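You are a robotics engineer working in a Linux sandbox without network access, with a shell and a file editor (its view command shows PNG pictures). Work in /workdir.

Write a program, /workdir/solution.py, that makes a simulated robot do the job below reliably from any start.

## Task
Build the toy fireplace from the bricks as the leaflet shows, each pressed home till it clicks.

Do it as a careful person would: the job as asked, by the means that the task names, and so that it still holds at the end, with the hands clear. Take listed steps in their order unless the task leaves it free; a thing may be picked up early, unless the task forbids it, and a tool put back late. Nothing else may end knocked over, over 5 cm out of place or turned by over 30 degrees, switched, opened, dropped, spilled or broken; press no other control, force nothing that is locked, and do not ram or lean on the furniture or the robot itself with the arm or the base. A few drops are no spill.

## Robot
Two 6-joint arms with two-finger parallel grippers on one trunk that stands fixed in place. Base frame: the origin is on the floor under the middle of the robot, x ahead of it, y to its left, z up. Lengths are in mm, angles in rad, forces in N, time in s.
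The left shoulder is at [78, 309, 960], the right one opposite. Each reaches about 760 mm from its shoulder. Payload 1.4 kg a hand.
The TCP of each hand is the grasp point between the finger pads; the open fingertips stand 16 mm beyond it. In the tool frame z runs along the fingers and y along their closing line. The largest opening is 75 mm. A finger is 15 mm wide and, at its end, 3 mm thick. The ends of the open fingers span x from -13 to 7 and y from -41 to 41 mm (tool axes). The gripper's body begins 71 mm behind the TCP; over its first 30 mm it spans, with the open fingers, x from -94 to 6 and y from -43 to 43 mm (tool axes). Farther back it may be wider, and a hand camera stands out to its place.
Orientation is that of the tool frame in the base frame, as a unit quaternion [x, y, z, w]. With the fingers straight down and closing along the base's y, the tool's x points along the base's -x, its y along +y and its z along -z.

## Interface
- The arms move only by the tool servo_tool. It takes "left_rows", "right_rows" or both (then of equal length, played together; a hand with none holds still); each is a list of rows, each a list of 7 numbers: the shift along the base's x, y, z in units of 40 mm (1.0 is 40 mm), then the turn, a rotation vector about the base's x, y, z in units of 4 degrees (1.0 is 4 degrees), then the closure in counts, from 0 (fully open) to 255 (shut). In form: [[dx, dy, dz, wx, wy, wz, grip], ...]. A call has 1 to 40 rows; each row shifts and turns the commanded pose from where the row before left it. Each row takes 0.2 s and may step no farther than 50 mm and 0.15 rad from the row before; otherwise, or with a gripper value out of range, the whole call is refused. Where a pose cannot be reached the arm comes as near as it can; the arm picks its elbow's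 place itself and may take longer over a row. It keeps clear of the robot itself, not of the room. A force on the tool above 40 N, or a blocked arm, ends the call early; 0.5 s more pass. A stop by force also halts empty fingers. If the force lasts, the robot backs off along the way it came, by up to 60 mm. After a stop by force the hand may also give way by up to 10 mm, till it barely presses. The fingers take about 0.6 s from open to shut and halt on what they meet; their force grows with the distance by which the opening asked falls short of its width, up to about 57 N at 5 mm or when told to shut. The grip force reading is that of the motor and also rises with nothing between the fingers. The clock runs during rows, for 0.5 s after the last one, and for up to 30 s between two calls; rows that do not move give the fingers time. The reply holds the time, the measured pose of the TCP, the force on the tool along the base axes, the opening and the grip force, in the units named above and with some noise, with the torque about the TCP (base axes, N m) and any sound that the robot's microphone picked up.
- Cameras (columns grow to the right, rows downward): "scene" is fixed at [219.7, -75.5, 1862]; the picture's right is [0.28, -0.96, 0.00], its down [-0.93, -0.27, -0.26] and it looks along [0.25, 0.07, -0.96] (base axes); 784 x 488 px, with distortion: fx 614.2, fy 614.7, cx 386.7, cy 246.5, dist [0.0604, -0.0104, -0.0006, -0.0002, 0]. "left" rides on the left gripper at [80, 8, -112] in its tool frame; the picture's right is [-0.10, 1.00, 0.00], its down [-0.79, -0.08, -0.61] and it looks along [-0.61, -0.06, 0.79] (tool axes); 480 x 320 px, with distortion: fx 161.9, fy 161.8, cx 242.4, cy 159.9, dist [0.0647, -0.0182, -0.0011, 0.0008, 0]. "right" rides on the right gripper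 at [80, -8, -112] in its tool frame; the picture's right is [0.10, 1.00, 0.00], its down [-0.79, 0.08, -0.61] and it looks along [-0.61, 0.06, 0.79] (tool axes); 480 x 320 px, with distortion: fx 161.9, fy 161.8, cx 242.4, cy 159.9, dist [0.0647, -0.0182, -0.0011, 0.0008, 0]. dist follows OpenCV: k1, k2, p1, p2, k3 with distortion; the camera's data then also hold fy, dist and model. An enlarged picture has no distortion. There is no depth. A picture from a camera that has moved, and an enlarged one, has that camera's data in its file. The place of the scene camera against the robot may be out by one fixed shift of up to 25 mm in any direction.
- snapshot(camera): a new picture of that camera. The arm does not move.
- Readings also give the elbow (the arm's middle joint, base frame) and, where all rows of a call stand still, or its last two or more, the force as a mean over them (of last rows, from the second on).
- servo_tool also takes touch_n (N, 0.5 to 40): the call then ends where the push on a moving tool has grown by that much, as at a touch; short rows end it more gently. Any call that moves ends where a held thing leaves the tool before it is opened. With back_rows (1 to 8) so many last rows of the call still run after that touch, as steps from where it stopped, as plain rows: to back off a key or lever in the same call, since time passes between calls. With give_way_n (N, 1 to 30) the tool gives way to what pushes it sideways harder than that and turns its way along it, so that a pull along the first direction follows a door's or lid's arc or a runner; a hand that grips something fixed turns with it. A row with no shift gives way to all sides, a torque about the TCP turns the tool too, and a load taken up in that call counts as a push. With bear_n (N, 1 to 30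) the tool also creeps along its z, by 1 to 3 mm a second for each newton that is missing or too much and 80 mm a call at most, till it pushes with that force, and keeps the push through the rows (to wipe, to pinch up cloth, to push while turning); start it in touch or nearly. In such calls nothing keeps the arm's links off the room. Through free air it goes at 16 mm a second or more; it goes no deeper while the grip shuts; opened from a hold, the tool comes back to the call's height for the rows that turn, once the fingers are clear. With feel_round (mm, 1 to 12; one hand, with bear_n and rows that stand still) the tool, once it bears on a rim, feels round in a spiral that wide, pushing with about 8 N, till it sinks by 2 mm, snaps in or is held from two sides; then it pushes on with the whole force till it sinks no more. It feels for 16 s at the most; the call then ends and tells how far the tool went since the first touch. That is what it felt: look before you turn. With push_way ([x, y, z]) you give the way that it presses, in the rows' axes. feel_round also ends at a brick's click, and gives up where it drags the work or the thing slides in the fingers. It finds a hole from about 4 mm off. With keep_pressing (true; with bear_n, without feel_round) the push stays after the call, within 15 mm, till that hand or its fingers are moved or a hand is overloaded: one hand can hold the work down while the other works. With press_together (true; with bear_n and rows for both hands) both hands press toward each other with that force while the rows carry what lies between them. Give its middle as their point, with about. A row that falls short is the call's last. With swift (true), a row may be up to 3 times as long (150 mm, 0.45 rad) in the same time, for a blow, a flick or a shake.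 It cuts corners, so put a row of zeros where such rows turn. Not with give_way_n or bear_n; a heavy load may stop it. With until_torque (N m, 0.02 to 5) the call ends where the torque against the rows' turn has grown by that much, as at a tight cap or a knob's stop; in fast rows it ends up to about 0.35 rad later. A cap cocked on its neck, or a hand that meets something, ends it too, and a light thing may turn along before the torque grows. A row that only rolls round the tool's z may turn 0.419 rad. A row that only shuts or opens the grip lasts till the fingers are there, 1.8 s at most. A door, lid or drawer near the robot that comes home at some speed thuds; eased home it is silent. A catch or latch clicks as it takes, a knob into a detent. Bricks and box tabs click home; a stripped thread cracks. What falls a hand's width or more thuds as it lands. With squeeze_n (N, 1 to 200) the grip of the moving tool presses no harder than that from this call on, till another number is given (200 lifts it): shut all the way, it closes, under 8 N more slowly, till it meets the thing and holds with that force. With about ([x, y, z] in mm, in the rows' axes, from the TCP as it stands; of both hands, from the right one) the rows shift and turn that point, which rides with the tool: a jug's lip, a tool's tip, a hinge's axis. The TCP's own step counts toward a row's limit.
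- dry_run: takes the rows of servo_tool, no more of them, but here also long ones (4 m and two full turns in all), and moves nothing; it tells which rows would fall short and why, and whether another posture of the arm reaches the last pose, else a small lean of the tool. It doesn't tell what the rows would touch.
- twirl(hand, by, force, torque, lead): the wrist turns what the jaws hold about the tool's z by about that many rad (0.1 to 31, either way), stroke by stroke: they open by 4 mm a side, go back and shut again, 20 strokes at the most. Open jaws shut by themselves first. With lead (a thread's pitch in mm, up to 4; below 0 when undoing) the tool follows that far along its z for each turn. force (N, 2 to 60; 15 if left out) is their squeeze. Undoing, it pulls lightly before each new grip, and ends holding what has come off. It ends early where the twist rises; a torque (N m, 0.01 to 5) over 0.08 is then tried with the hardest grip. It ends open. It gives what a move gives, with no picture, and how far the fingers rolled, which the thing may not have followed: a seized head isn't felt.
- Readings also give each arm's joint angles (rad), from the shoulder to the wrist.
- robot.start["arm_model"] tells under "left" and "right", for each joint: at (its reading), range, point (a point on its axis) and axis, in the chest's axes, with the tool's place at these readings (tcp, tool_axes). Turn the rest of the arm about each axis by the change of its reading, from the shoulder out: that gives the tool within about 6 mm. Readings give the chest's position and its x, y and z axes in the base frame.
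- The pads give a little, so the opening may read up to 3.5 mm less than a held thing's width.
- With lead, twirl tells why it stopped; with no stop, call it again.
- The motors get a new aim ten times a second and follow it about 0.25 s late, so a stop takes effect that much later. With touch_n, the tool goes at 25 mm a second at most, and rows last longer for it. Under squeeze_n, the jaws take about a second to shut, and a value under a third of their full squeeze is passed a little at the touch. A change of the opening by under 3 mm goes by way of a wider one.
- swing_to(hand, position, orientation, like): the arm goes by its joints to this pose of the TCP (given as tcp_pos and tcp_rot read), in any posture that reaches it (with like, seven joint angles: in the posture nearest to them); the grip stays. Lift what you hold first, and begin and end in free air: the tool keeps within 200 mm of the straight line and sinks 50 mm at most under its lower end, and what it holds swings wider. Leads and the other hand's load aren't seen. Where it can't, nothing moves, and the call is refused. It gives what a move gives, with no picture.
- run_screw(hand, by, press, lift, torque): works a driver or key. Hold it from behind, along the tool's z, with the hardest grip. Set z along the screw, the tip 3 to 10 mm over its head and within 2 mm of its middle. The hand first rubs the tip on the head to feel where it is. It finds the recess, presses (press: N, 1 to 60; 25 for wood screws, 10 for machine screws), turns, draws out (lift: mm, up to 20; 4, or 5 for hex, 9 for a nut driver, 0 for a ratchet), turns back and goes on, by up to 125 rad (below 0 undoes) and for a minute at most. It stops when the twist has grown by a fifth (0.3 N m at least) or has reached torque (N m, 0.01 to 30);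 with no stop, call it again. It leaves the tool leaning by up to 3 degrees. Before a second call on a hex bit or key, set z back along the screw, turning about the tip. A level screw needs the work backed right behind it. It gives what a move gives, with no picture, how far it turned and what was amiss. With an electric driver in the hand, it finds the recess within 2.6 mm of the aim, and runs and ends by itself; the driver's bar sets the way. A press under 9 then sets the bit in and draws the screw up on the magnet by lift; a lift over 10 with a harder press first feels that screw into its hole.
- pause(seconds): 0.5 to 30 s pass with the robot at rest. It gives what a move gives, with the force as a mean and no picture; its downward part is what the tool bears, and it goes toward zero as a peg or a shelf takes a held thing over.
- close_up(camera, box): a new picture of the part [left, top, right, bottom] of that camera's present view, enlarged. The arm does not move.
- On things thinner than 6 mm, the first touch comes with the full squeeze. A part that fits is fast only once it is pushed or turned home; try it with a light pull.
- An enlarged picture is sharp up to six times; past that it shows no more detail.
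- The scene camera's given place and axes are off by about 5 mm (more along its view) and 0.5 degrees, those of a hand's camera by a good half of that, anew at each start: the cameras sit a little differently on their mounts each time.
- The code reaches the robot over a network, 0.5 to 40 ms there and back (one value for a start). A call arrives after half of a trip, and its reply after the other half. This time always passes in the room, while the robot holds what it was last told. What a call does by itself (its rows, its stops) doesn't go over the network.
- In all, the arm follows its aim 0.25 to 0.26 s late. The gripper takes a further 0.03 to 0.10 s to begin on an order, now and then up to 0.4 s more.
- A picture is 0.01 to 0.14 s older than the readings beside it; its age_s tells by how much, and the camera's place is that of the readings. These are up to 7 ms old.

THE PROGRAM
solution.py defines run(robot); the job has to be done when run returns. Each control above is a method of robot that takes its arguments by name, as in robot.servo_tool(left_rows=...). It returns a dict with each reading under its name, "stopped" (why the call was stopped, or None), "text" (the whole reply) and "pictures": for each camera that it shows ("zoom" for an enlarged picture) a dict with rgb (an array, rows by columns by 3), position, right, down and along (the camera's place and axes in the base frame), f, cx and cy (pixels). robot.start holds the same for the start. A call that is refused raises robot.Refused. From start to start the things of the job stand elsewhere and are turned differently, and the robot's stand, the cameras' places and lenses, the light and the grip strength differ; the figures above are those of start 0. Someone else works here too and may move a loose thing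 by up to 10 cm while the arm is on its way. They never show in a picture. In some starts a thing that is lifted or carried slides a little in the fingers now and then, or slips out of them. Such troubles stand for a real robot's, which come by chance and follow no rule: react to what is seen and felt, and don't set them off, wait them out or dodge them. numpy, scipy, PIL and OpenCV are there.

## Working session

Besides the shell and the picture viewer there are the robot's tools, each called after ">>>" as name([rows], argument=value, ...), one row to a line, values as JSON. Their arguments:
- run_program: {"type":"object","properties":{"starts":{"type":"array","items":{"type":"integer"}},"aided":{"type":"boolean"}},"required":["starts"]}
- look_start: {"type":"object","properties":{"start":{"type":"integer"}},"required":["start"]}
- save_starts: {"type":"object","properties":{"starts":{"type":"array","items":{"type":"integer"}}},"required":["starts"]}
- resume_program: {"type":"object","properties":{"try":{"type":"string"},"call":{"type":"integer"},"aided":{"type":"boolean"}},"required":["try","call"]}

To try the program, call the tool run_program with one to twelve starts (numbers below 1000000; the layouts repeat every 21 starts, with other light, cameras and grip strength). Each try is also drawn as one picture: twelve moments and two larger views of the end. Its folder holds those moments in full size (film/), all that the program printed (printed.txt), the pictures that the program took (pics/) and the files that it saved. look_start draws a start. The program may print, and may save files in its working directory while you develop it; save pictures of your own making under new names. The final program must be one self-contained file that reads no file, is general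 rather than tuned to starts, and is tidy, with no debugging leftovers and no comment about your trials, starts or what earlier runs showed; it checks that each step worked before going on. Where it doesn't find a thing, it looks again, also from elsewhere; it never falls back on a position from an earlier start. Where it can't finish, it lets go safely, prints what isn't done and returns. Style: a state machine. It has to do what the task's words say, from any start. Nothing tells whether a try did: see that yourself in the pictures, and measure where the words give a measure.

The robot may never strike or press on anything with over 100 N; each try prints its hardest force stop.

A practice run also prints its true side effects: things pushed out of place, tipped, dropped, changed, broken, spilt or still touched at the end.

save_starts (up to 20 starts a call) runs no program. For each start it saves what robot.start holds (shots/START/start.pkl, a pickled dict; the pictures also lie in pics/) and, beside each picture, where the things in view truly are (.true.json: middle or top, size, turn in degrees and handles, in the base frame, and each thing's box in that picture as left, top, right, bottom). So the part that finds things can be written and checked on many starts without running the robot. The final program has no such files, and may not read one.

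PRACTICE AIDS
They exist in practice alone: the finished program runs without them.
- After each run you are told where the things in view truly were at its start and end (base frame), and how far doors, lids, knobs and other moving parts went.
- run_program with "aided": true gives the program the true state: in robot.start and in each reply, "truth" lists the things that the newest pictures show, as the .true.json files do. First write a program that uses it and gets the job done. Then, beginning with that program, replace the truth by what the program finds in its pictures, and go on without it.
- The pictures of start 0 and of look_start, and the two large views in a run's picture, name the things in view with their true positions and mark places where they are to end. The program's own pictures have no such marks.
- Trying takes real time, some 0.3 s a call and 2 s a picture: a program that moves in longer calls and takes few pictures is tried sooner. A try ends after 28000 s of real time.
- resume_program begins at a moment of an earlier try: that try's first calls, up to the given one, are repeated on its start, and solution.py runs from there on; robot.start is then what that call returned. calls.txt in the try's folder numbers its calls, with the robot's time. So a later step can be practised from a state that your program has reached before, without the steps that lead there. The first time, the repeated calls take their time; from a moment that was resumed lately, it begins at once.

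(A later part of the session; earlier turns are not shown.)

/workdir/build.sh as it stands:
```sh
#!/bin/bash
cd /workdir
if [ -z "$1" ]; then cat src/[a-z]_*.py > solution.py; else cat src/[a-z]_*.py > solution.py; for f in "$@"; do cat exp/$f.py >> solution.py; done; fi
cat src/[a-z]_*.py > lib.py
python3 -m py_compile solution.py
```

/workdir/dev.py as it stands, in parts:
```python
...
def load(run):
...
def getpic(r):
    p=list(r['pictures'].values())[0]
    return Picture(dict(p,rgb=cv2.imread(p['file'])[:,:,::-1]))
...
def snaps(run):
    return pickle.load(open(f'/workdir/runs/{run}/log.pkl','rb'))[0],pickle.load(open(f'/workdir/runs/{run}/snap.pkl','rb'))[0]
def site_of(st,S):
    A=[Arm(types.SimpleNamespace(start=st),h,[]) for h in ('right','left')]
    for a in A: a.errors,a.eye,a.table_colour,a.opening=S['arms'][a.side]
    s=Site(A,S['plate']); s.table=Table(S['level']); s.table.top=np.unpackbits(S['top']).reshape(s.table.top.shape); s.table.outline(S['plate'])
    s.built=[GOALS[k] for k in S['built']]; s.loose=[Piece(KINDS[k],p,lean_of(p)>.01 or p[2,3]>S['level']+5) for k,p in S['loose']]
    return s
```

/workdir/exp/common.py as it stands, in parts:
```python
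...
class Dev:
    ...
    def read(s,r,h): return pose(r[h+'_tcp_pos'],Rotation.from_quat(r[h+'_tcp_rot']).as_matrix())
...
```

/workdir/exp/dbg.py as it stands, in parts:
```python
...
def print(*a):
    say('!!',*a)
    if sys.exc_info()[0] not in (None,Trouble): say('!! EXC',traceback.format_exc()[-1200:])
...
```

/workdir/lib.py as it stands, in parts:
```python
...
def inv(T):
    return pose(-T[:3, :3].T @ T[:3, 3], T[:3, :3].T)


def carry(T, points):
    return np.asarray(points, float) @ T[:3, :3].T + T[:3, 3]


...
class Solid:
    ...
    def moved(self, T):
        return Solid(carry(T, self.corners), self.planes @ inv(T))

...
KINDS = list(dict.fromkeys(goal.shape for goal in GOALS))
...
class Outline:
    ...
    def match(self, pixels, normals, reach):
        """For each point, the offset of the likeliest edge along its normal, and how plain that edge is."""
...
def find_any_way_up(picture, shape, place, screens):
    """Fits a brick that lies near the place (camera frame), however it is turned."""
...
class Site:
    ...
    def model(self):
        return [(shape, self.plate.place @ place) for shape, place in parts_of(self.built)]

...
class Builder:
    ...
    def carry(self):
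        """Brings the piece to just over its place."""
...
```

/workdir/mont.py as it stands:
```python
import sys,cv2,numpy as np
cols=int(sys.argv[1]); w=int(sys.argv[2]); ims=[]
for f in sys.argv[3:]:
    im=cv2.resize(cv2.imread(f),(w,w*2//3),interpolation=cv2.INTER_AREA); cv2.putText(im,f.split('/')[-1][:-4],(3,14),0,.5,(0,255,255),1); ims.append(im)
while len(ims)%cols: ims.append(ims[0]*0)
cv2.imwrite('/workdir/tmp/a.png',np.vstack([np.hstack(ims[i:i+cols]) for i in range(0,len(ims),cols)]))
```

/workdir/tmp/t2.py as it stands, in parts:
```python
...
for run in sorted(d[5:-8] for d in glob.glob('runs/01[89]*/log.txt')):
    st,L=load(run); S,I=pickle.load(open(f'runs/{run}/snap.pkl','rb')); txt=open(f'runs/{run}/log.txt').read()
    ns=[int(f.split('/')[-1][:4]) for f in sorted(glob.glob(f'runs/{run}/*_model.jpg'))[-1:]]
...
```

```bash
cd /workdir && sed -n 370,730p src/g_builder.py
```

```text
    def push_home(self, rocking):
        most = min(12 + 3 * self.move.piece.shape.sockets, 29)
        ramp = np.linspace(LIGHT_PUSH, most, 6)
        circle = np.arange(14.0 if rocking else 2)
        forces = np.r_[ramp, 0 * circle + most, ramp[-2::-2]]
        points = np.zeros((len(forces), 3))
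        points[6:-3, :2] = rocking * np.c_[np.cos(circle), np.sin(circle)] * np.minimum(3 + circle, 10)[:, None]
        self.bear(0 * UP, -forces[:, None] * UP, points=points)

    def work_in(self, press):
        """Works the piece, which hangs just over its place, onto its studs. Tells if it went on."""
        move = self.move
        off = (inv(self.base) @ move.arm.tool @ move.held - move.target)[:3, 3]
        stand = UP * STUD_HEIGHT if move.holding else np.r_[off[:2], min(off[2], STUD_HEIGHT)]
        self.bear(stand + np.outer((0.5, -1, -1, -0.5, 0), UP), np.outer((0, 0, 0, -0.5, -1), LIGHT_PUSH * UP))
        touches, bias, pushed = [], np.zeros(3), False
        off = self.feel(touches)
        for leeway in (0.55, 0.55, 0.9, 1.2, ASTRAY):
            if off[2] > SUNK and (pushed or off[2] > LEAD_IN + 0.4 or norm(off[:2]) > 0.5):
                self.nudge(bias - 0.32 * unit(off * (1, 1, 0)), pushed)
                bias -= 0.09 * np.clip(off * (2, 2, 0), -1, 1)
                off = self.feel(touches)
            pushed = norm(off[:2]) < max(leeway, 1.2 * (off[2] < LEAD_IN + 0.4), ASTRAY * (off[2] < SUNK))
            for rocking in (False, True) if pushed and press else ():
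                if not self.clicked and (off[2] < SUNK or not rocking):
                    self.push_home(rocking)
                    off = 0 * UP if self.clicked else self.feel(touches, pushed=True)
            went_on = self.clicked or (pushed and norm(off[:2]) < 1.5 and off[2] < (SUNK if press else STUD_HEIGHT + 0.5))
            if went_on or norm(off[:2]) > 6 or not SUNK < off[2] < STUD_HEIGHT + 1.5:
                break
        self.bear(off, np.zeros((1, 3)))
        return went_on

    # ------------------------------------------------------------ choosing the next state

    def tick_off(self):
        self.site.loose.remove(self.move.piece)
        self.site.built.append(self.move.goal)
        self.setbacks = 0
        for arm in self.arms:
            arm.missed.clear()
        return State.CHOOSE

    def remedy(self):
        """What to do about a piece that was let go in its place but is not known to be home."""
        move = self.move
        if move.chances:
            move.chances -= 1
            return State.RETAKE if move.chances == 3 and not self.clicked else State.PRESS
        if self.clicked:
            return self.tick_off()
        move.piece.place = self.base @ move.target
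        self.site.lose(move.piece)
        return State.CHOOSE

    def put_back(self):
        move, place = self.move, self.site.resting_place(self.move)
        move.goal, move.target = None, move.start if place is None else place
        return State.TUMBLE if move.piece.fallen else State.SET_DOWN

    def resume(self):
        """Where to go on after a setback."""
        move = self.move
        if move and move.holding:
            if move.goal and move.piece.failures % 3 and move.arm.room(self.over_goal(UP * HOVER)) > 0:
                return State.CARRY
            return self.put_back()
        return self.remedy() if move and move.placed else State.CHOOSE

    # ------------------------------------------------------------ the states

    def find_plate(self):
        for arm in self.in_turn():
            arm.opening = 0 if self.load(arm) else LOOKING
            for tool in self.lookouts(arm):
                self.travel(arm, tool)
                base = self.spot_plate(arm)
                if base is not None and self.site:
                    self.note_base(base)
                    self.plate_lost = False
                    return self.resume()
                if base is not None:
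                    self.base = base
                    return State.CALIBRATE
        raise Trouble("the base plate is nowhere to be seen")

    def calibrate(self):
        """Learns the errors of each arm's readings by looking at the base plate from several sides."""
        sights = []
        for arm in self.in_turn():
            arm.opening, eyes, colours = LOOKING, [], []
            for roll in np.linspace(-1.5, 1.5, 6):
                tool = self.vantage(arm, self.base[:3, 3], roll)
                if tool is None:
                    continue
                self.travel(arm, tool)
                picture = arm.look_at(self.base[:3, 3], 135)
                seen = find_base(picture, arm.camera, arm.screens())
                if seen is not None:
                    sights.append((arm, arm.read, nearest_twin(seen, inv(arm.camera) @ self.base, BASE.period)))
                    colours.append(colour_round(picture, seen))
                if len(eyes) < 3:
                    eye = find_fingers(arm.look(carry(inv(arm.mount), [(6, 0, 8)])), arm.mount, arm.width)
                    eyes += [] if eye is None else [to_twist(inv(arm.mount) @ eye)]
            if not eyes or len(colours) < 3:
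                raise Trouble(f"the {arm.side} camera saw too little to be calibrated")
            arm.eye, arm.table_colour = arm.mount @ from_twist(np.median(eyes, 0)), np.median(colours, 0)
        self.base, misfits = fit_errors(sights, self.base)
        if np.sum(misfits > 6) > 1:
            raise Trouble("the sights of the base plate do not agree")
        self.site, self.plate_lost = Site(self.arms, self.base), False
        return State.SURVEY

    def survey(self):
        for arm in self.in_turn():
            for tool in self.lookouts(arm):
                self.travel(arm, tool)
                self.scan(arm)
        self.site.table.outline(self.site.plate.place)
        return State.CHOOSE

    def search(self):
        """Takes a closer look where something was lost or not made out; if nothing is left, at the whole table."""
        site = self.site
        for piece in [piece for piece in site.loose if site.spare(piece.shape) > 0]:
            site.lose(piece)
        while site.doubts and site.missing():
            arm = self.stand_over(site.doubts.pop(), (130, 190))
            if arm:
                doubts = list(site.doubts)
                self.scan(arm)
                site.doubts = [place for place in site.doubts if any(place is old for old in doubts)]
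        if not site.missing():
            return State.CHOOSE
        self.setbacks += 4
        if self.setbacks > PATIENCE:
            raise Trouble("not found: " + ", ".join(kind.name for kind in site.missing()))
        return State.SURVEY

    def choose(self):
        site, self.move, self.latched_before = self.site, None, self.latched
        if self.latched >= len(site.built):
            self.mended.clear()
        elif set(site.topmost()) - self.mended:
            return State.MEND
        if len(site.built) == len(GOALS):
            return State.INSPECT
        if site.missing():
            return State.SEARCH
        self.move = site.next_move()
        self.base = site.plate.place
        self.setbacks += 0.25
        if self.move is None or self.setbacks > PATIENCE:
            raise Trouble("no way is found to go on")
        return State.DRAG if self.move.piece is site.plate else State.PICK if self.move.grasp.width else State.RAKE

    def pick(self):
        self.reach_for_piece()
        self.take_hold(HOVER)
        return State.CARRY if self.move.goal else State.TUMBLE if self.move.piece.fallen else State.SET_DOWN

    def set_down(self):
        move, arm = self.move, self.move.arm
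        self.travel(arm, shift(z=HOVER) @ move.target @ inv(move.held))
        self.look_in_hand()
        arm.follow([shift(z=-0.5) @ move.target @ inv(move.held)], pace=8, free=False)
        move.piece.place = move.start = move.target
        self.let_go(HOVER)
        self.sight(6)
        return State.CHOOSE

    def tumble(self):
        """Sets a fallen brick down turned toward upright. It tips the rest of the way, and is then looked for anew."""
        move, arm = self.move, self.move.arm
        tool = move.target @ move.grasp.tool
        self.travel(arm, shift(z=HOVER) @ tool)
        self.look_in_hand()
        corners = np.vstack([carry(move.held, move.piece.shape.hull.corners), hand_corners(move.release)])
        arm.follow([shift(z=self.site.table.level + 1 - lowest(tool, corners)) @ tool], pace=8, free=False)
        move.piece.place = arm.tool @ move.held
        self.site.lose(move.piece)
        self.let_go(HOVER)
        return State.CHOOSE

    def drag(self):
        """Slides the base plate by two of its studs."""
        move, arm = self.move, self.move.arm
        self.reach_for_piece()
        stand = levelled(move.start, move.start[2, 3] + (move.grasp.tool - inv(move.held))[2, 3])
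        way = [between(stand, levelled(move.target, stand[2, 3]), t) @ inv(move.held) for t in np.linspace(0, 1, 34)]
        arm.stroke(way[:1])
        arm.grip(move.grasp.width - 3.5, free=False)
        arm.stroke(way)
        self.note_base(levelled(arm.tool @ move.held))
        self.let_go(HOVER)
        self.look_at_model(arm)
        return State.CHOOSE

    def rake(self):
        """Draws a piece that is too far off to be grasped nearer with the closed fingertips."""
        move, arm = self.move, self.move.arm
        pull = (move.target - move.start)[:3, 3]
        arm.opening = 0
        self.travel(arm, shift(z=20) @ move.start @ move.grasp.tool)
        self.sight(9)
        arm.follow([shift(z=5) @ move.start @ move.grasp.tool], pace=8)
        self.sight(3)
        stands = [shift(*pull * t) @ move.start @ move.grasp.tool for t in np.linspace(0, 1, int(norm(pull) / 4))]
        arm.stroke(stands[:1] * 3 + stands)
        move.piece.place = move.start = shift(*pull) @ move.start
        arm.follow([shift(z=HOVER) @ stands[-1]], pace=15)
        self.sight(12)
        return State.CHOOSE

    def carry(self):
        """Brings the piece to just over its place."""
        move, arm, built = self.move, self.move.arm, frozenset(self.site.built)
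        sidestep = berth_of(move.goal, built)[0]
        self.travel(arm, self.over_goal(sidestep + UP * headroom(move.goal, built)))
        if not self.look_in_hand() or not fits_in(move, built):
            move.goal = None
            raise Trouble(f"the {move.piece.shape.name} does not sit right in the fingers")
        self.look_at_model(arm)
        above = self.over_goal(sidestep + UP * headroom(move.goal, built))
        if norm((above - arm.tool)[:2, 3]) > 1.5:
            arm.follow([above], pace=6)
        self.line_up(sidestep + UP * (STUD_HEIGHT + 6), 3)
        return State.SEAT

    def seat(self):
        """Works the piece onto its studs. It is pressed home in the hand where the fingers have room for that."""
        move, built, level = self.move, frozenset(self.site.built), self.base[2, 3]
        for _ in range(4):
            self.line_up(berth_of(move.goal, built)[0] / 4 + UP * (STUD_HEIGHT + 2.5), 1.4)
            move.placed = True
            if self.work_in(press=move.piece.shape is not HEARTH):
                self.let_go(headroom(move.goal, built) + 10)
                return State.CHECK
            move.arm.lift(5)
            if self.gauge()[2] < STUD_HEIGHT and self.base[2, 3] > level + 1.5:
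                raise Trouble(f"the {move.piece.shape.name} clings to the studs")
            move.placed = False
        raise Trouble(f"the {move.piece.shape.name} does not go onto its studs")

    def check(self):
        """Looks at the piece with the hand off it: it has to lie flush in its place and to have clicked."""
        move = self.move
        move.held = inv(move.arm.tool) @ self.base @ shift(z=0 if self.clicked else 2) @ move.target
        off = self.gauge(5)
        move.cocked = (inv(self.base) @ move.arm.tool @ move.held)[2, :2]
        if norm(off) < 6 if self.clicked else norm(off) < 2.5 and not move.chances:
            return self.tick_off()
        return self.remedy()

    def press(self):
        """Pushes a piece that stands in its place home with the fingertips on its studs."""
        move = self.move
        move.arm, grasp = self.site.pressing(move)
        move.presses.append(grasp)
        arm, rise = move.arm, headroom(move.goal, self.site.built)
        arm.opening, place = grasp.width, self.base @ shift(z=2) @ move.target
        self.travel(arm, shift(z=rise) @ place @ grasp.tool)
        for height in (7, 2, 2):
            move.held = inv(arm.tool) @ place
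            self.gauge(5)
            place = levelled(arm.tool @ move.held)
            if norm((shift(z=height) @ place @ grasp.tool - arm.tool)[:3, 3]) > 1.6:
                arm.follow([shift(z=height) @ place @ grasp.tool], pace=6)
        move.held = inv(shift(z=-2) @ arm.tool) @ place
        self.work_in(press=True)
        arm.lift(rise)
        return State.CHECK

    def retake(self):
        """Takes a piece that does not go home off its place, to set it anew."""
        move, built = self.move, self.site.built
        arm = move.arm = move.carrier
        tool, points = shift(z=LEAD_IN) @ move.target @ move.grasp.tool, skin_of(parts_of(built))
        wider = [move.release + extra for extra in (15, 10, 5)]
        arm.opening = first_of(width for width in wider if clearance(tool, (width,), points, 0) > 2) or move.release
        self.travel(arm, self.base @ shift(z=headroom(move.goal, built) + move.piece.shape.height) @ tool)
        for rise in (move.piece.shape.height + 2, 0):
            self.look_at_model(arm)
            arm.follow([self.base @ shift(z=rise) @ tool], pace=8)
        move.held = inv(move.grasp.tool)
        self.take_hold(headroom(move.goal, built))
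        return State.CARRY

    def mend(self):
        """A brick has popped loose: the topmost bricks are pressed again, one by one, till it clicks."""
        site = self.site
        goal = [goal for goal in site.topmost() if goal not in self.mended][-1]
        piece = Piece(goal.shape, site.plate.place @ goal.place)
        self.mended.add(goal)
        site.built.remove(goal)
        site.loose.append(piece)
        self.move = Move(self.in_turn()[0], piece, None, piece.place, 0, goal.place, 0, goal)
        self.move.placed, self.move.chances = True, 0
        return State.PRESS

    def inspect(self):
        """Looks the model over till each brick that shows has been seen in its place."""
        if self.latched < len(GOALS):
            return State.WITHDRAW
        seen, amiss = set(), set()
        for look in range(5):
            arm = self.stand_over(self.base[:3, 3] + UP * SHELF / 2, (90, 160))
            if arm is None:
                raise Trouble("no camera gets to see the model")
            fit = self.look_at_model(arm)
            for index, goal in enumerate(self.site.built, 1):
                support = fit.support[fit.outline.owner == index]
                if len(support) > 30:
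                    (seen if support.mean() > 0.45 else amiss).add(goal)
            if look and not amiss - seen:
                self.finished = True
                return State.WITHDRAW
        print("Not seen in place: " + ", ".join(goal.shape.name for goal in amiss - seen))
        return State.WITHDRAW

    def recover(self):
        """Gets the hand clear after a step that failed."""
        move = self.move
        if move:
            arm = move.arm
            move.piece.failures += 1
            arm.missed.append(arm.tool)
            arm.grip(arm.opening, free=False)
            if move.holding and arm.width < 5:
                move.holding, move.piece.place, move.chances = False, arm.tool @ move.held, 1
                move.placed = bool(move.goal) and norm((move.piece.place - self.base @ move.target)[:2, 3]) < 10
                if not move.placed:
                    self.site.lose(move.piece)
            if move.holding and not move.placed:
                arm.lift(HOVER)
            else:
                self.let_go(HOVER)
        return State.FIND_PLATE if self.plate_lost else self.resume()

    def withdraw(self):
        """Puts down what is held, takes the hands out of the way, and tells what is not done."""
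        move, steps = self.move, [functools.partial(self.park, arm) for arm in self.out]
        if move:
            steps.insert(0, functools.partial(self.let_go, HOVER))
        if move and move.holding and not move.placed:
            steps.insert(0, lambda: self.step(self.put_back()))
        for step in steps:
            try:
                step()
            except Exception as trouble:
                print(f"WITHDRAW: {trouble}")
        built = self.site.built if self.site else []
        left = [goal.shape.name for goal in GOALS if goal not in built]
        left += ["the click of a brick that is in place"] * (len(built) - self.latched)
        print("The fireplace is built." if self.finished else "Not done: " + (", ".join(left) or "the last check"))
        return State.DONE


def run(robot):
    Builder(robot).run()
```

```bash
cd /workdir && cat exp/dbg.py exp/cfg.py exp/floor.py exp/rec.py; ls runs/025_start4 | head -80; cat dev.py
```

```text
import traceback,builtins
LOG=open('log.txt','w'); CFG=dict(limit=19,calls=1600)
def say(*a): builtins.print(*a,file=LOG,flush=True)
import sys
def print(*a):
    say('!!',*a)
    if sys.exc_info()[0] not in (None,Trouble): say('!! EXC',traceback.format_exc()[-1200:])
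def f1(v,n=1): return '['+' '.join('%.*f'%(n,x) for x in np.ravel(v))+']'
FITS=[]
_fit_parts=fit_parts
def fit_parts(*a,**k):
    f=_fit_parts(*a,**k); FITS.append(f); return f
def hook(cls,name,after,always=False):
    old=getattr(cls,name)
    def new(self,*a,**k):
        r=None
        try:
            r=old(self,*a,**k); return r
        finally:
            try: after(self,r,*a,**k)
            except Stop: raise
            except Exception: say('hook',traceback.format_exc())
    setattr(cls,name,new)
class Stop(BaseException): pass
def N(): return len(REC.log)
def shot(tag,n):
    if not FITS: return ''
    fs=[f for f in FITS[-n:] if f.outline.picture is FITS[-1].outline.picture]; del FITS[:]
    draw(fs,'%04d_%s'%(N(),tag),1.5); return f1([f.quality for f in fs],2)
def a_state(name):
    def f(b,r):
        m=b.move; del FITS[:]
        say('%d %s -> %s'%(N(),name.upper(),r and r.name))
        if name=='choose' and m: say('=====',len(b.site.built),m.piece.shape.name,m.arm.side,'spin',m.grasp.spin,'tilt',m.grasp.tilt,f1(carry(m.grasp.tool,UP*TIP)),f1(tw(m.start)[[0,1,5]],0),'GOAL' if m.goal else f1(tw(m.target)[[0,1,5]],0))
        if name=='choose' and m and m.piece.fallen: say('   fallen: w %.0f tool %.0f>%.0f piece %.0f>%.0f'%(m.grasp.width,180-lean_of(m.start@m.grasp.tool)/DEG,180-lean_of(m.target@m.grasp.tool)/DEG,lean_of(m.start)/DEG,lean_of(m.target)/DEG))
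        if name=='calibrate': say('  base',f1(tw(b.base)))
        if name in('survey','search') and b.site: say('  loose',len(b.site.loose),'missing',[k.name for k in b.site.missing()],'doubts',[f1(d[:2],0) for d in b.site.doubts])
        if name=='choose' and b.site: SNAP.append((N(),snapshot(b)))
        if name=='check' and r is State.CHOOSE and b.site and len(b.site.built)>=CFG['limit'] and CFG['limit']<19: raise Stop
        if N()>CFG['calls'] or b.setbacks>CFG.get('setbacks',99): raise Stop
    return f
SNAP=[]
def snapshot(b):
    s=b.site
    return dict(arms={a.side:(a.errors,a.eye,a.table_colour,a.opening) for a in b.arms},top=np.packbits(s.table.top),level=s.table.level,plate=s.plate.place,built=[GOALS.index(g) for g in s.built],loose=[(KINDS.index(p.shape),p.place) for p in s.loose])
for s_ in State:
    if s_.name!='DONE': hook(Builder,s_.name.lower(),a_state(s_.name.lower()))
hook(Builder,'sight',lambda b,r,*a,**k: say('   ',N(),'sight',shot('sight',1),f1(tw(inv(b.move.start)@b.move.arm.tool@inv(b.move.grasp.tool))),'z %.1f'%(b.move.start[2,3]-b.site.table.level)))
hook(Builder,'gauge',lambda b,r,*a,**k: say('   ',N(),'gauge',shot('gauge',3),r is not None and f1(r,2),f1(tw(inv(b.base)@b.move.arm.tool@b.move.held@inv(b.move.target))[3:]),'F %.0f'%b.move.arm.force[2],f1(tw(b.base)[[0,1,2]]),'%.1f'%(yaw_of(b.base)/DEG),*(['H',f1(tw(b.move.grasp.tool@b.move.held))] if b.move.holding else [])))
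hook(Builder,'look_at_model',lambda b,r,*a,**k: say('   ',N(),'model',shot('model',1),f1(tw(b.base)[:3]),'%.1f'%(yaw_of(b.base)/DEG)))
hook(Builder,'nudge',lambda b,r,off,p: say('   ',N(),'nudge',f1(off,2),'%.1f'%norm(off)))
hook(Builder,'push_home',lambda b,r,k: say('   ',N(),'rock' if k else 'push',b.latched,['click'] if b.clicked else []))
hook(Builder,'look_in_hand',lambda b,r,*a,**k: say('   ',N(),'hand',shot('hand',1) if FITS else '',f1(tw(b.move.grasp.tool@b.move.held)),'w',b.move.arm.width))
def a_play(a,r,*x,**k):
    e=[l for l in extra(REC.log[-1][2]['text']) if not l.startswith('stops so far')]
    if e and e!=['heard: click']: say('    play',N(),a.side,e)
hook(Arm,'play',a_play)
_identify=identify
def identify(p,cam,sc,col,place,*a,**k):
    r=_identify(p,cam,sc,col,place,*a,**k); say('    ',N(),'id',f1(place[:2],0),*[(x.shape.name,f1(tw(x.place)[[0,1,2,5]])) for x in r]); IDS.append((N(),cam,[(s.corners,s.planes) for s in sc],col,place)); return r
IDS=[]
def run(robot):
    global REC
    REC=Rec(robot)
    if 'right' not in robot.start['pictures']:
        REC.start=dict(robot.start,pictures={h:dict(p,rgb=np.zeros((320,480,3),np.uint8)) for h,p in STARTS[str(robot.start['arm_model']['right']['at'])].items()})
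    b=Builder(REC); t=time.time()
    try: b.run()
    except Stop: pass
    except Exception: builtins.print(traceback.format_exc()[-900:])
    finally:
        REC.save(); pickle.dump((SNAP,IDS),open('snap.pkl','wb'))
        builtins.print('built',b.site and len(b.site.built),'latched',b.latched,'finished',b.finished,'calls',N(),'real %.0f'%(time.time()-t))

_find_any=find_any_way_up; ANY=[]
def find_any_way_up(*a):
    f=_find_any(*a); ANY.append(f); del FITS[:]; return f
_recognise=recognise
def recognise(p,cam,sc,kinds,place,level):
    del ANY[:]; r=_recognise(p,cam,sc,kinds,place,level); draw([best_of(ANY)],'%04d_any'%N(),2)
    say('    ',N(),'any',[k.name for k in kinds],f1(place,0),f1([f.quality for f in ANY],2),'h %.1f'%(lowest(cam@best_of(ANY).T,kinds[0].hull.corners)-level),*([r.shape.name,f1(r.middle),'lean %.0f'%(lean_of(r.place)/DEG),r.fallen] if r else [])); return r
CFG['limit']=19; CFG['calls']=1200; CFG['setbacks']=9
FLOOR=[]; ROUNDS=[0]
_spare=Site.spare
Site.spare=lambda s,k: min(_spare(s,k)+FLOOR.count(k),max(0,_spare(s,k)))
_search=Builder.search
def search(b):
    r=_search(b)
    if r is State.SURVEY:
        FLOOR.extend(b.site.missing()); say('FLOOR',[k.name for k in FLOOR]); b.setbacks=0; return State.CHOOSE
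    return r
Builder.search=search
_choose=Builder.choose
def choose(b):
    b.setbacks=min(b.setbacks,3)
    if not b.site.missing() and not any(p.fallen for p in b.site.loose): raise Stop
    return _choose(b)
Builder.choose=choose
CFG['calls']=700


import pickle, time
class Rec:
    def __init__(s, robot):
        s._r=robot; s.start=robot.start; s.Refused=robot.Refused; s.log=[]
    def __getattr__(s,name):
        def f(**k):
            r=getattr(s._r,name)(**k)
            q=dict(r)
            if q.get('pictures'):
                q['pictures']={c:dict(p,rgb=None) for c,p in q['pictures'].items()}
            s.log.append((name,k,q))
            return r
        return f
    def save(s): pickle.dump((s.start,s.log),open('log.pkl','wb'))
np.set_printoptions(precision=2,suppress=True,linewidth=170)
def tw(T): return to_twist(T)/[1,1,1,DEG,DEG,DEG]
def extra(t): return [l for l in t.split('\n') if l and not l.startswith(('left_','right_','time','chest')) and 'allow a turn' not in l]
def draw(fits,name,k=2):
    pic=fits[0].outline.picture
    im=cv2.resize(pic.rgb[:,:,::-1],None,fx=k,fy=k,interpolation=cv2.INTER_CUBIC)
    for f in fits:
        if not len(f.outline): continue
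        _,px,_=f.outline.drawn(f.T)
        for p,v in zip(px,f.support):
            q=((p+.5)*k-.5).round().astype(int)
            if 0<=q[0]<im.shape[1]-1 and 0<=q[1]<im.shape[0]-1: im[q[1]:q[1]+2,q[0]:q[0]+2]=(255,255,0) if v>.3 else (255,0,255)
    if name: cv2.imwrite(name+'.jpg',im)
    return im
0109_any.jpg
0110_any.jpg
0111_any.jpg
0112_any.jpg
0113_any.jpg
0114_any.jpg
0115_any.jpg
0123_any.jpg
0124_any.jpg
0125_any.jpg
0126_any.jpg
0127_any.jpg
0133_any.jpg
0138_any.jpg
0139_any.jpg
0140_any.jpg
0146_any.jpg
0151_any.jpg
0160_any.jpg
0169_any.jpg
0187_sight.jpg
0189_sight.jpg
0191_sight.jpg
0193_sight.jpg
0197_hand.jpg
0207_sight.jpg
0210_sight.jpg
0218_any.jpg
0220_sight.jpg
0222_sight.jpg
0224_sight.jpg
0228_hand.jpg
0238_sight.jpg
0240_sight.jpg
0242_sight.jpg
0246_hand.jpg
0254_any.jpg
0256_sight.jpg
0258_sight.jpg
0260_sight.jpg
0262_sight.jpg
0266_hand.jpg
0274_any.jpg
0276_sight.jpg
0278_sight.jpg
0280_sight.jpg
0284_hand.jpg
0292_any.jpg
0296_sight.jpg
0299_sight.jpg
0306_any.jpg
0307_any.jpg
0308_any.jpg
0310_sight.jpg
0312_sight.jpg
0314_sight.jpg
0318_hand.jpg
0326_any.jpg
0328_sight.jpg
0330_sight.jpg
0332_sight.jpg
0336_hand.jpg
0345_sight.jpg
0347_sight.jpg
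0349_sight.jpg
0353_hand.jpg
0363_sight.jpg
0365_sight.jpg
0367_sight.jpg
0371_hand.jpg
0380_any.jpg
0383_sight.jpg
0386_sight.jpg
0388_sight.jpg
0391_sight.jpg
0394_sight.jpg
0404_sight.jpg
0406_sight.jpg
0408_sight.jpg
0412_hand.jpg
import sys; sys.path.insert(0,'/workdir')
from lib import *
import lib
import pickle,time,types,json,glob,os
exec(open('/workdir/exp/rec.py').read())
def load(run):
    st,L=pickle.load(open(f'/workdir/runs/{run}/log.pkl','rb'))
    fs=sorted([f for f in glob.glob(f'/workdir/runs/{run}/pics/*.png') if not os.path.basename(f).startswith('000')],key=lambda f:int(os.path.basename(f).split('_')[0]))
    i=0
    for n,k,r in L:
        for c,p in (r.get('pictures') or {}).items():
            p['file']=fs[i] if i<len(fs) else None; i+=1
    if i!=len(fs): print('pictures',i,'files',len(fs))
    return st,L
def getpic(r):
    p=list(r['pictures'].values())[0]
    return Picture(dict(p,rgb=cv2.imread(p['file'])[:,:,::-1]))
def survey(run):
    st,L=load(run); o=pickle.load(open(f'/workdir/runs/{run}/out.pkl','rb'))
    A={h:Arm(types.SimpleNamespace(start=st),h,[]) for h in ('left','right')}
    for h,a in A.items(): a.errors,a.eye=o['arms'][h]; a.width=46
    V=[]
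    for d in o['pics']:
        p=getpic(L[d['call']][2]); a=A[d['side']]; V.append((d,p,a.camera_at(p.read@inv(a.mount)),a.screens()))
    return A,o['B'],V,st
def ids(run):
    st,L=load(run); S,I=pickle.load(open(f'/workdir/runs/{run}/snap.pkl','rb'))
    return {n:(getpic(L[n-1][2]),cam,[Solid(*s) for s in sc],col,place) for n,cam,sc,col,place in I}
def sheet(ims,cols,name='a'):
    ims=list(ims)
    while len(ims)%cols: ims.append(ims[0]*0)
    cv2.imwrite(f'/workdir/tmp/{name}.png',np.vstack([np.hstack(ims[i:i+cols]) for i in range(0,len(ims),cols)]))
def label(im,t): im=np.ascontiguousarray(im); cv2.putText(im,t,(3,14),0,.5,(0,255,255),1); return im
def drops(run):
    st,L=load(run); S,D,T,off=pickle.load(open(f'/workdir/runs/{run}/drop.pkl','rb'))
    for d in D: d['pic']=getpic(L[d['n']-1][2]); d['screens']=[Solid(*s) for s in d['screens']]
    return S,D,T,off,st
@functools.lru_cache(None)
def snaps(run):
    return pickle.load(open(f'/workdir/runs/{run}/log.pkl','rb'))[0],pickle.load(open(f'/workdir/runs/{run}/snap.pkl','rb'))[0]
def site_of(st,S):
    A=[Arm(types.SimpleNamespace(start=st),h,[]) for h in ('right','left')]
    for a in A: a.errors,a.eye,a.table_colour,a.opening=S['arms'][a.side]
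    s=Site(A,S['plate']); s.table=Table(S['level']); s.table.top=np.unpackbits(S['top']).reshape(s.table.top.shape); s.table.outline(S['plate'])
    s.built=[GOALS[k] for k in S['built']]; s.loose=[Piece(KINDS[k],p,lean_of(p)>.01 or p[2,3]>S['level']+5) for k,p in S['loose']]
    return s
```

```bash
cd /workdir && grep -n -i "any\|recog" runs/025_start4/log.txt | head -120; cat tmp/f1.py | head -120
```

```text
48:     109 any ['black 1x4 brick'] [373 -73 753] [0.77] h -10.8
49:     110 any ['black 1x4 brick'] [486 -25 753] [0.74] h -8.6
50:     111 any ['black 1x4 brick'] [409 -339 753] [0.68] h -20.8
51:     112 any ['red 2x2 brick'] [409 -234 753] [0.88] h -2.9 red 2x2 brick [403.1 -231.9 758.8] lean 91 True
52:     113 any ['white 1x2 brick'] [370 -41 758] [0.78] h -0.4 white 1x2 brick [364.5 -26.8 760.1] lean 111 True
53:     114 any ['brown 2x4 plate'] [479 -1 753] [0.90] h -2.4 brown 2x4 plate [483.8 -1.5 754.3] lean 14 True
54:     115 any ['grey sloped brick'] [375 -59 753] [0.83] h -16.6
58:     123 any ['black 1x4 brick'] [517 610 753] [0.56] h -26.1
59:     124 any ['black 1x4 brick'] [428 610 753] [0.52] h -4.4
60:     125 any ['black 1x4 brick'] [498 197 753] [0.62] h -13.3
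61:     126 any ['red 2x2 brick'] [570 279 753] [0.92] h -1.2 red 2x2 brick [578.1 281.4 755.6] lean 180 True
62:     127 any ['white 1x2 brick'] [505 178 753] [0.85] h -0.6 white 1x2 brick [503.0 182.4 750.7] lean 90 True
65:     133 any ['red 2x2 brick'] [651 359 755] [0.90] h -1.4 red 2x2 brick [637.2 358.3 758.7] lean 90 True
66:     138 any ['black 1x4 brick'] [580 -266 753] [0.72] h 2.0 black 1x4 brick [593.4 -277.4 756.6] lean 139 True
67:     139 any ['grey sloped brick'] [599 -295 753] [0.89] h -2.3
68:     140 any ['grey sloped brick'] [597 -257 753] [0.77] h -10.4
71:     146 any ['grey sloped brick'] [261 -101 753] [0.88] h -1.6 grey sloped brick [250.6 -112.8 750.4] lean 140 True
73:     151 any ['yellow round brick'] [215 -185 753] [0.91] h -0.0 yellow round brick [217.4 -185.4 750.5] lean 91 True
76:     160 any ['orange sloped brick'] [274 -361 755] [0.93] h -2.1 orange sloped brick [267.2 -359.1 750.3] lean 140 True
78:     169 any ['yellow round brick'] [257 82 755] [0.92] h 1.3 yellow round brick [256.8 80.9 750.5] lean 90 True
112:     218 any ['white 1x2 brick'] [361 -20 764] [0.72] h 4.2 white 1x2 brick [370.4 -21.1 755.8] lean 122 True
139:     254 any ['red 2x2 brick'] [488 323 754] [0.88] h -0.5 red 2x2 brick [481.3 327.7 758.9] lean 90 True
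154:     274 any ['white 1x2 brick'] [467 420 754] [0.79] h 1.1 white 1x2 brick [467.2 419.1 750.9] lean 90 True
168:     292 any ['red 2x2 brick'] [425 510 755] [0.86] h 0.4 red 2x2 brick [421.5 502.5 758.8] lean 90 True
182:     306 any ['black 1x4 brick'] [601 -644 753] [0.64] h -22.6
183:     307 any ['black 1x4 brick'] [646 -644 753] [0.59] h -26.9
184:     308 any ['black 1x4 brick'] [723 -313 753] [0.56] h -42.5
199:     326 any ['grey sloped brick'] [472 -567 753] [0.85] h -0.6 grey sloped brick [463.1 -551.7 750.2] lean 139 True
241:     380 any ['yellow round brick'] [461 -376 755] [0.87] h -2.4 yellow round brick [461.6 -375.8 750.5] lean 90 True
314:     473 any ['grey sloped brick'] [335 84 753] [0.76] h 6.7 grey sloped brick [330.7 80.8 770.2] lean 44 True
342:     505 any ['grey sloped brick'] [605 93 755] [0.66] h -19.0
343:     506 any ['grey sloped brick'] [334 77 755] [0.73] h 3.1 grey sloped brick [334.2 61.5 762.1] lean 64 True
358:     519 any ['grey sloped brick'] [564 -13 755] [0.53] h -7.7
359:     520 any ['grey sloped brick'] [639 102 755] [0.62] h -2.9
360:     521 any ['grey sloped brick'] [284 110 755] [0.61] h -4.1
361:     522 any ['grey sloped brick'] [598 33 755] [0.71] h -6.0 grey sloped brick [600.9 34.5 755.0] lean 134 True
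374:     534 any ['grey sloped brick'] [567 -20 754] [0.57] h -6.7
375:     535 any ['grey sloped brick'] [605 -51 754] [0.68] h -6.9
from dev import *
def facing(place):
    z=-unit(place); x=unit(np.cross((0,1,0),z))
    return pose(place,np.c_[x,np.cross(z,x),z])
def views_of(shape):
    for polar in np.arange(7.5,180,15)*DEG:
        count=max(1,round(shape.period*np.sin(polar)/(15*DEG)))
        for k in range(count): yield turn(y=polar)@turn(z=(k+.5)*shape.period/count)@shift(*-shape.middle)
def find_any(picture,shape,place,screens,R=30,top=40):
    t=time.time()
    frame=facing(place); sharp=picture.f/place[2]; size=norm(shape.corners-shape.middle).max()
    coarse=picture.shrunk(min(1,R/size**.6/24**.4/sharp)); px=place[2]/coarse.f
    turns=np.linspace(0,2*np.pi,int(1.2*size/px),endpoint=False); finds=[]
    for view in views_of(shape):
        o=trace(coarse,alone(shape),frame@view)
        e=np.c_[carry(view,o.points),o.tangents@view[:3,:3].T]
        e=e[np.linspace(0,len(e)-1,90).astype(int)]
        finds+=[(s*len(o)**.25,T@view) for s,T in Outline(coarse,e).rank(frame,6+size/3,1.5*px,turns,count=2)]
    t1=time.time()-t
    finds=sorted(finds,key=lambda f:-f[0])[:top]
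    mid=picture.shrunk(min(1,2.4/sharp))
    spread=(8,8,8,.2,.2,.2)
    fits=[fit_parts(mid,alone(shape),T,screens,0,spread,(6,5,4,4)) for _,T in finds]
    for i,f in enumerate(fits): f.i=i; f.merit=(f.support-.4).sum()
    return sorted(fits,key=lambda f:-f.merit),t1,time.time()-t
NAME={'black':BLACK,'orange':FLAME,'beige':HEARTH,'red':RED,'white two':ARCH,'white one':WHITE,'brown':MANTEL,'grey two-by-two s':HOOD,'grey two-by-two b':CHIMNEY,'yellow':CANDLE}
if __name__=='__main__':
  rng=np.random.default_rng(0); ims=[]
  for run in ('022_start27','022_start29','022_start4'):
    S,D,T,off,st=drops(run)
    for d in D:
        if d['place'] is None: continue
        tilt=int(d['tag'].split()[-1])
        if tilt==0 and d['place'][2]-S['level']<14: continue
        shape=[v for k,v in NAME.items() if d['tag'].startswith(k)][0]
        place=d['place']+rng.uniform(-6,6,3)
        fits,t1,t2=find_any(d['pic'],shape,carry(inv(d['camera']),place),d['screens'])
        f=fits[0]; W=d['camera']@f.T
        other=[g for g in fits if norm(g.T[:3,2]-f.T[:3,2])>.4]
        s='%s %d %s t%d/%d q%.2f m%.0f/%.0f i%d'%(run[-2:],d['n'],shape.name[:7],tilt,lean_of(W)/DEG,f.quality,f.merit,other[0].merit if other else 0,f.i)
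        print(s,carry(W,UP*(shape.height+4.25)/2)-d['place'],'low %.1f'%(carry(W,shape.hull.corners)[:,2].min()-S['level']),'%.1f %.1f'%(t1,t2),flush=True)
        im=draw([f],None,2); h,w=im.shape[:2]; ims.append(label(cv2.resize(im[h//2-h//3:h//2+h//3,w//2-h//3:w//2+h//3],(260,260)),s[3:]))
  sheet(ims,7)
```

```bash
cd /workdir && ./py mont.py 4 470 $(for n in 0109 0113 0218 0138 0139 0473 0506 0522 0534 0115 0114 0274; do echo runs/025_start4/${n}_any.jpg; done)
```

```text
(no output)
```

View /workdir/tmp/a.png

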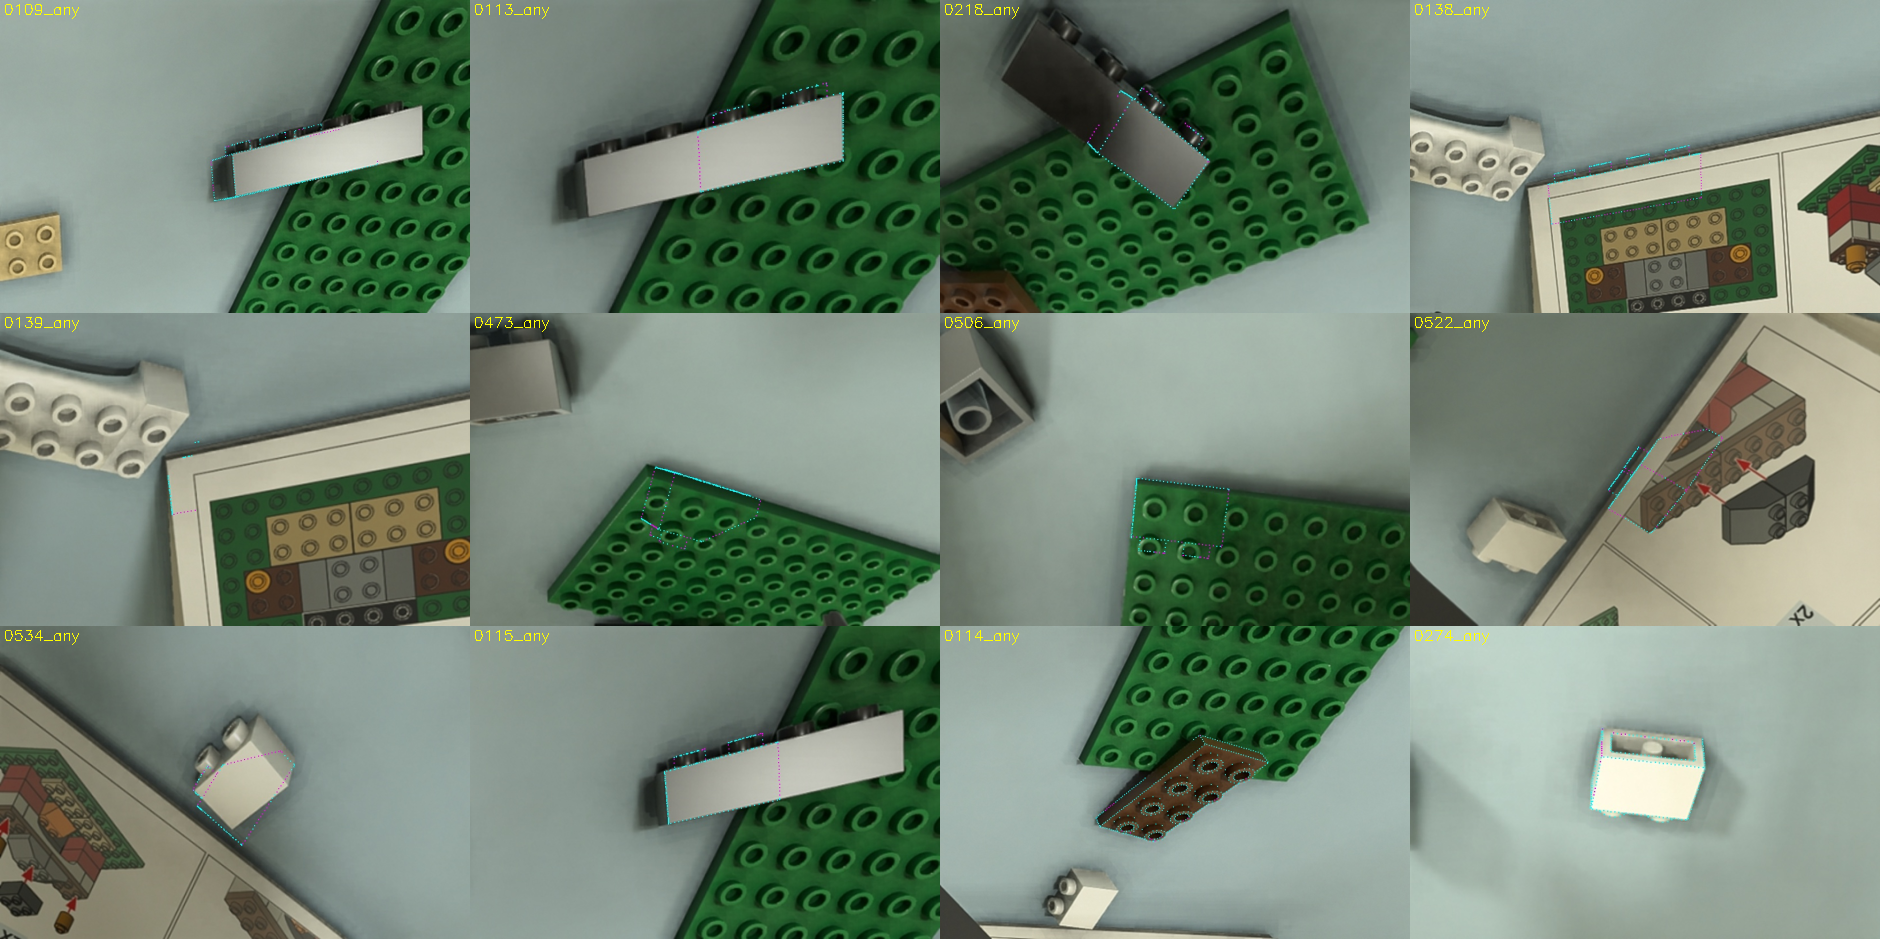

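```bash
cd /workdir && cat > tmp/g1.py <<'EOF'
from dev import *
import re
run='025_start4'
st,L=load(run); S=snaps(run)[1]
out=[]
for line in open(f'runs/{run}/log.txt'):
    m=re.match(r"\s+(\d+) any \['(.*?)'\] \[(.*?)\]",line)
    if not m: continue
    n=int(m[1]); shape=[k for k in KINDS if k.name==m[2]][0]; place=np.array(m[3].split(),float)
    sn=[s for k,s in S if k<=n][-1]; site=site_of(st,sn)
    arm=[a for a in site.arms if a.side==L[n-1][1]['camera']][0]; arm.width=46
    pic=getpic(L[n-1][2]); arm.read=pic.read@inv(arm.mount); cam=arm.camera
    screens=arm.screens()+[s.hull.moved(inv(cam)@p) for s,p in site.model()]
    fit=find_any_way_up(pic,shape,carry(inv(cam),place),screens)
    out.append(dict(n=n,run=run,k=KINDS.index(shape),place=place,cam=cam,T=fit.T,screens=[(s.corners,s.planes) for s in screens],col=arm.table_colour,level=site.table.level))
    print(n,shape.name,fit.quality,flush=True)
    pickle.dump(out,open('tmp/g1.pkl','wb'))
EOF
(./py tmp/g1.py > tmp/g1.txt 2>&1 &) ; ./build.sh rec dbg cfg
```

```text
(no output)
```

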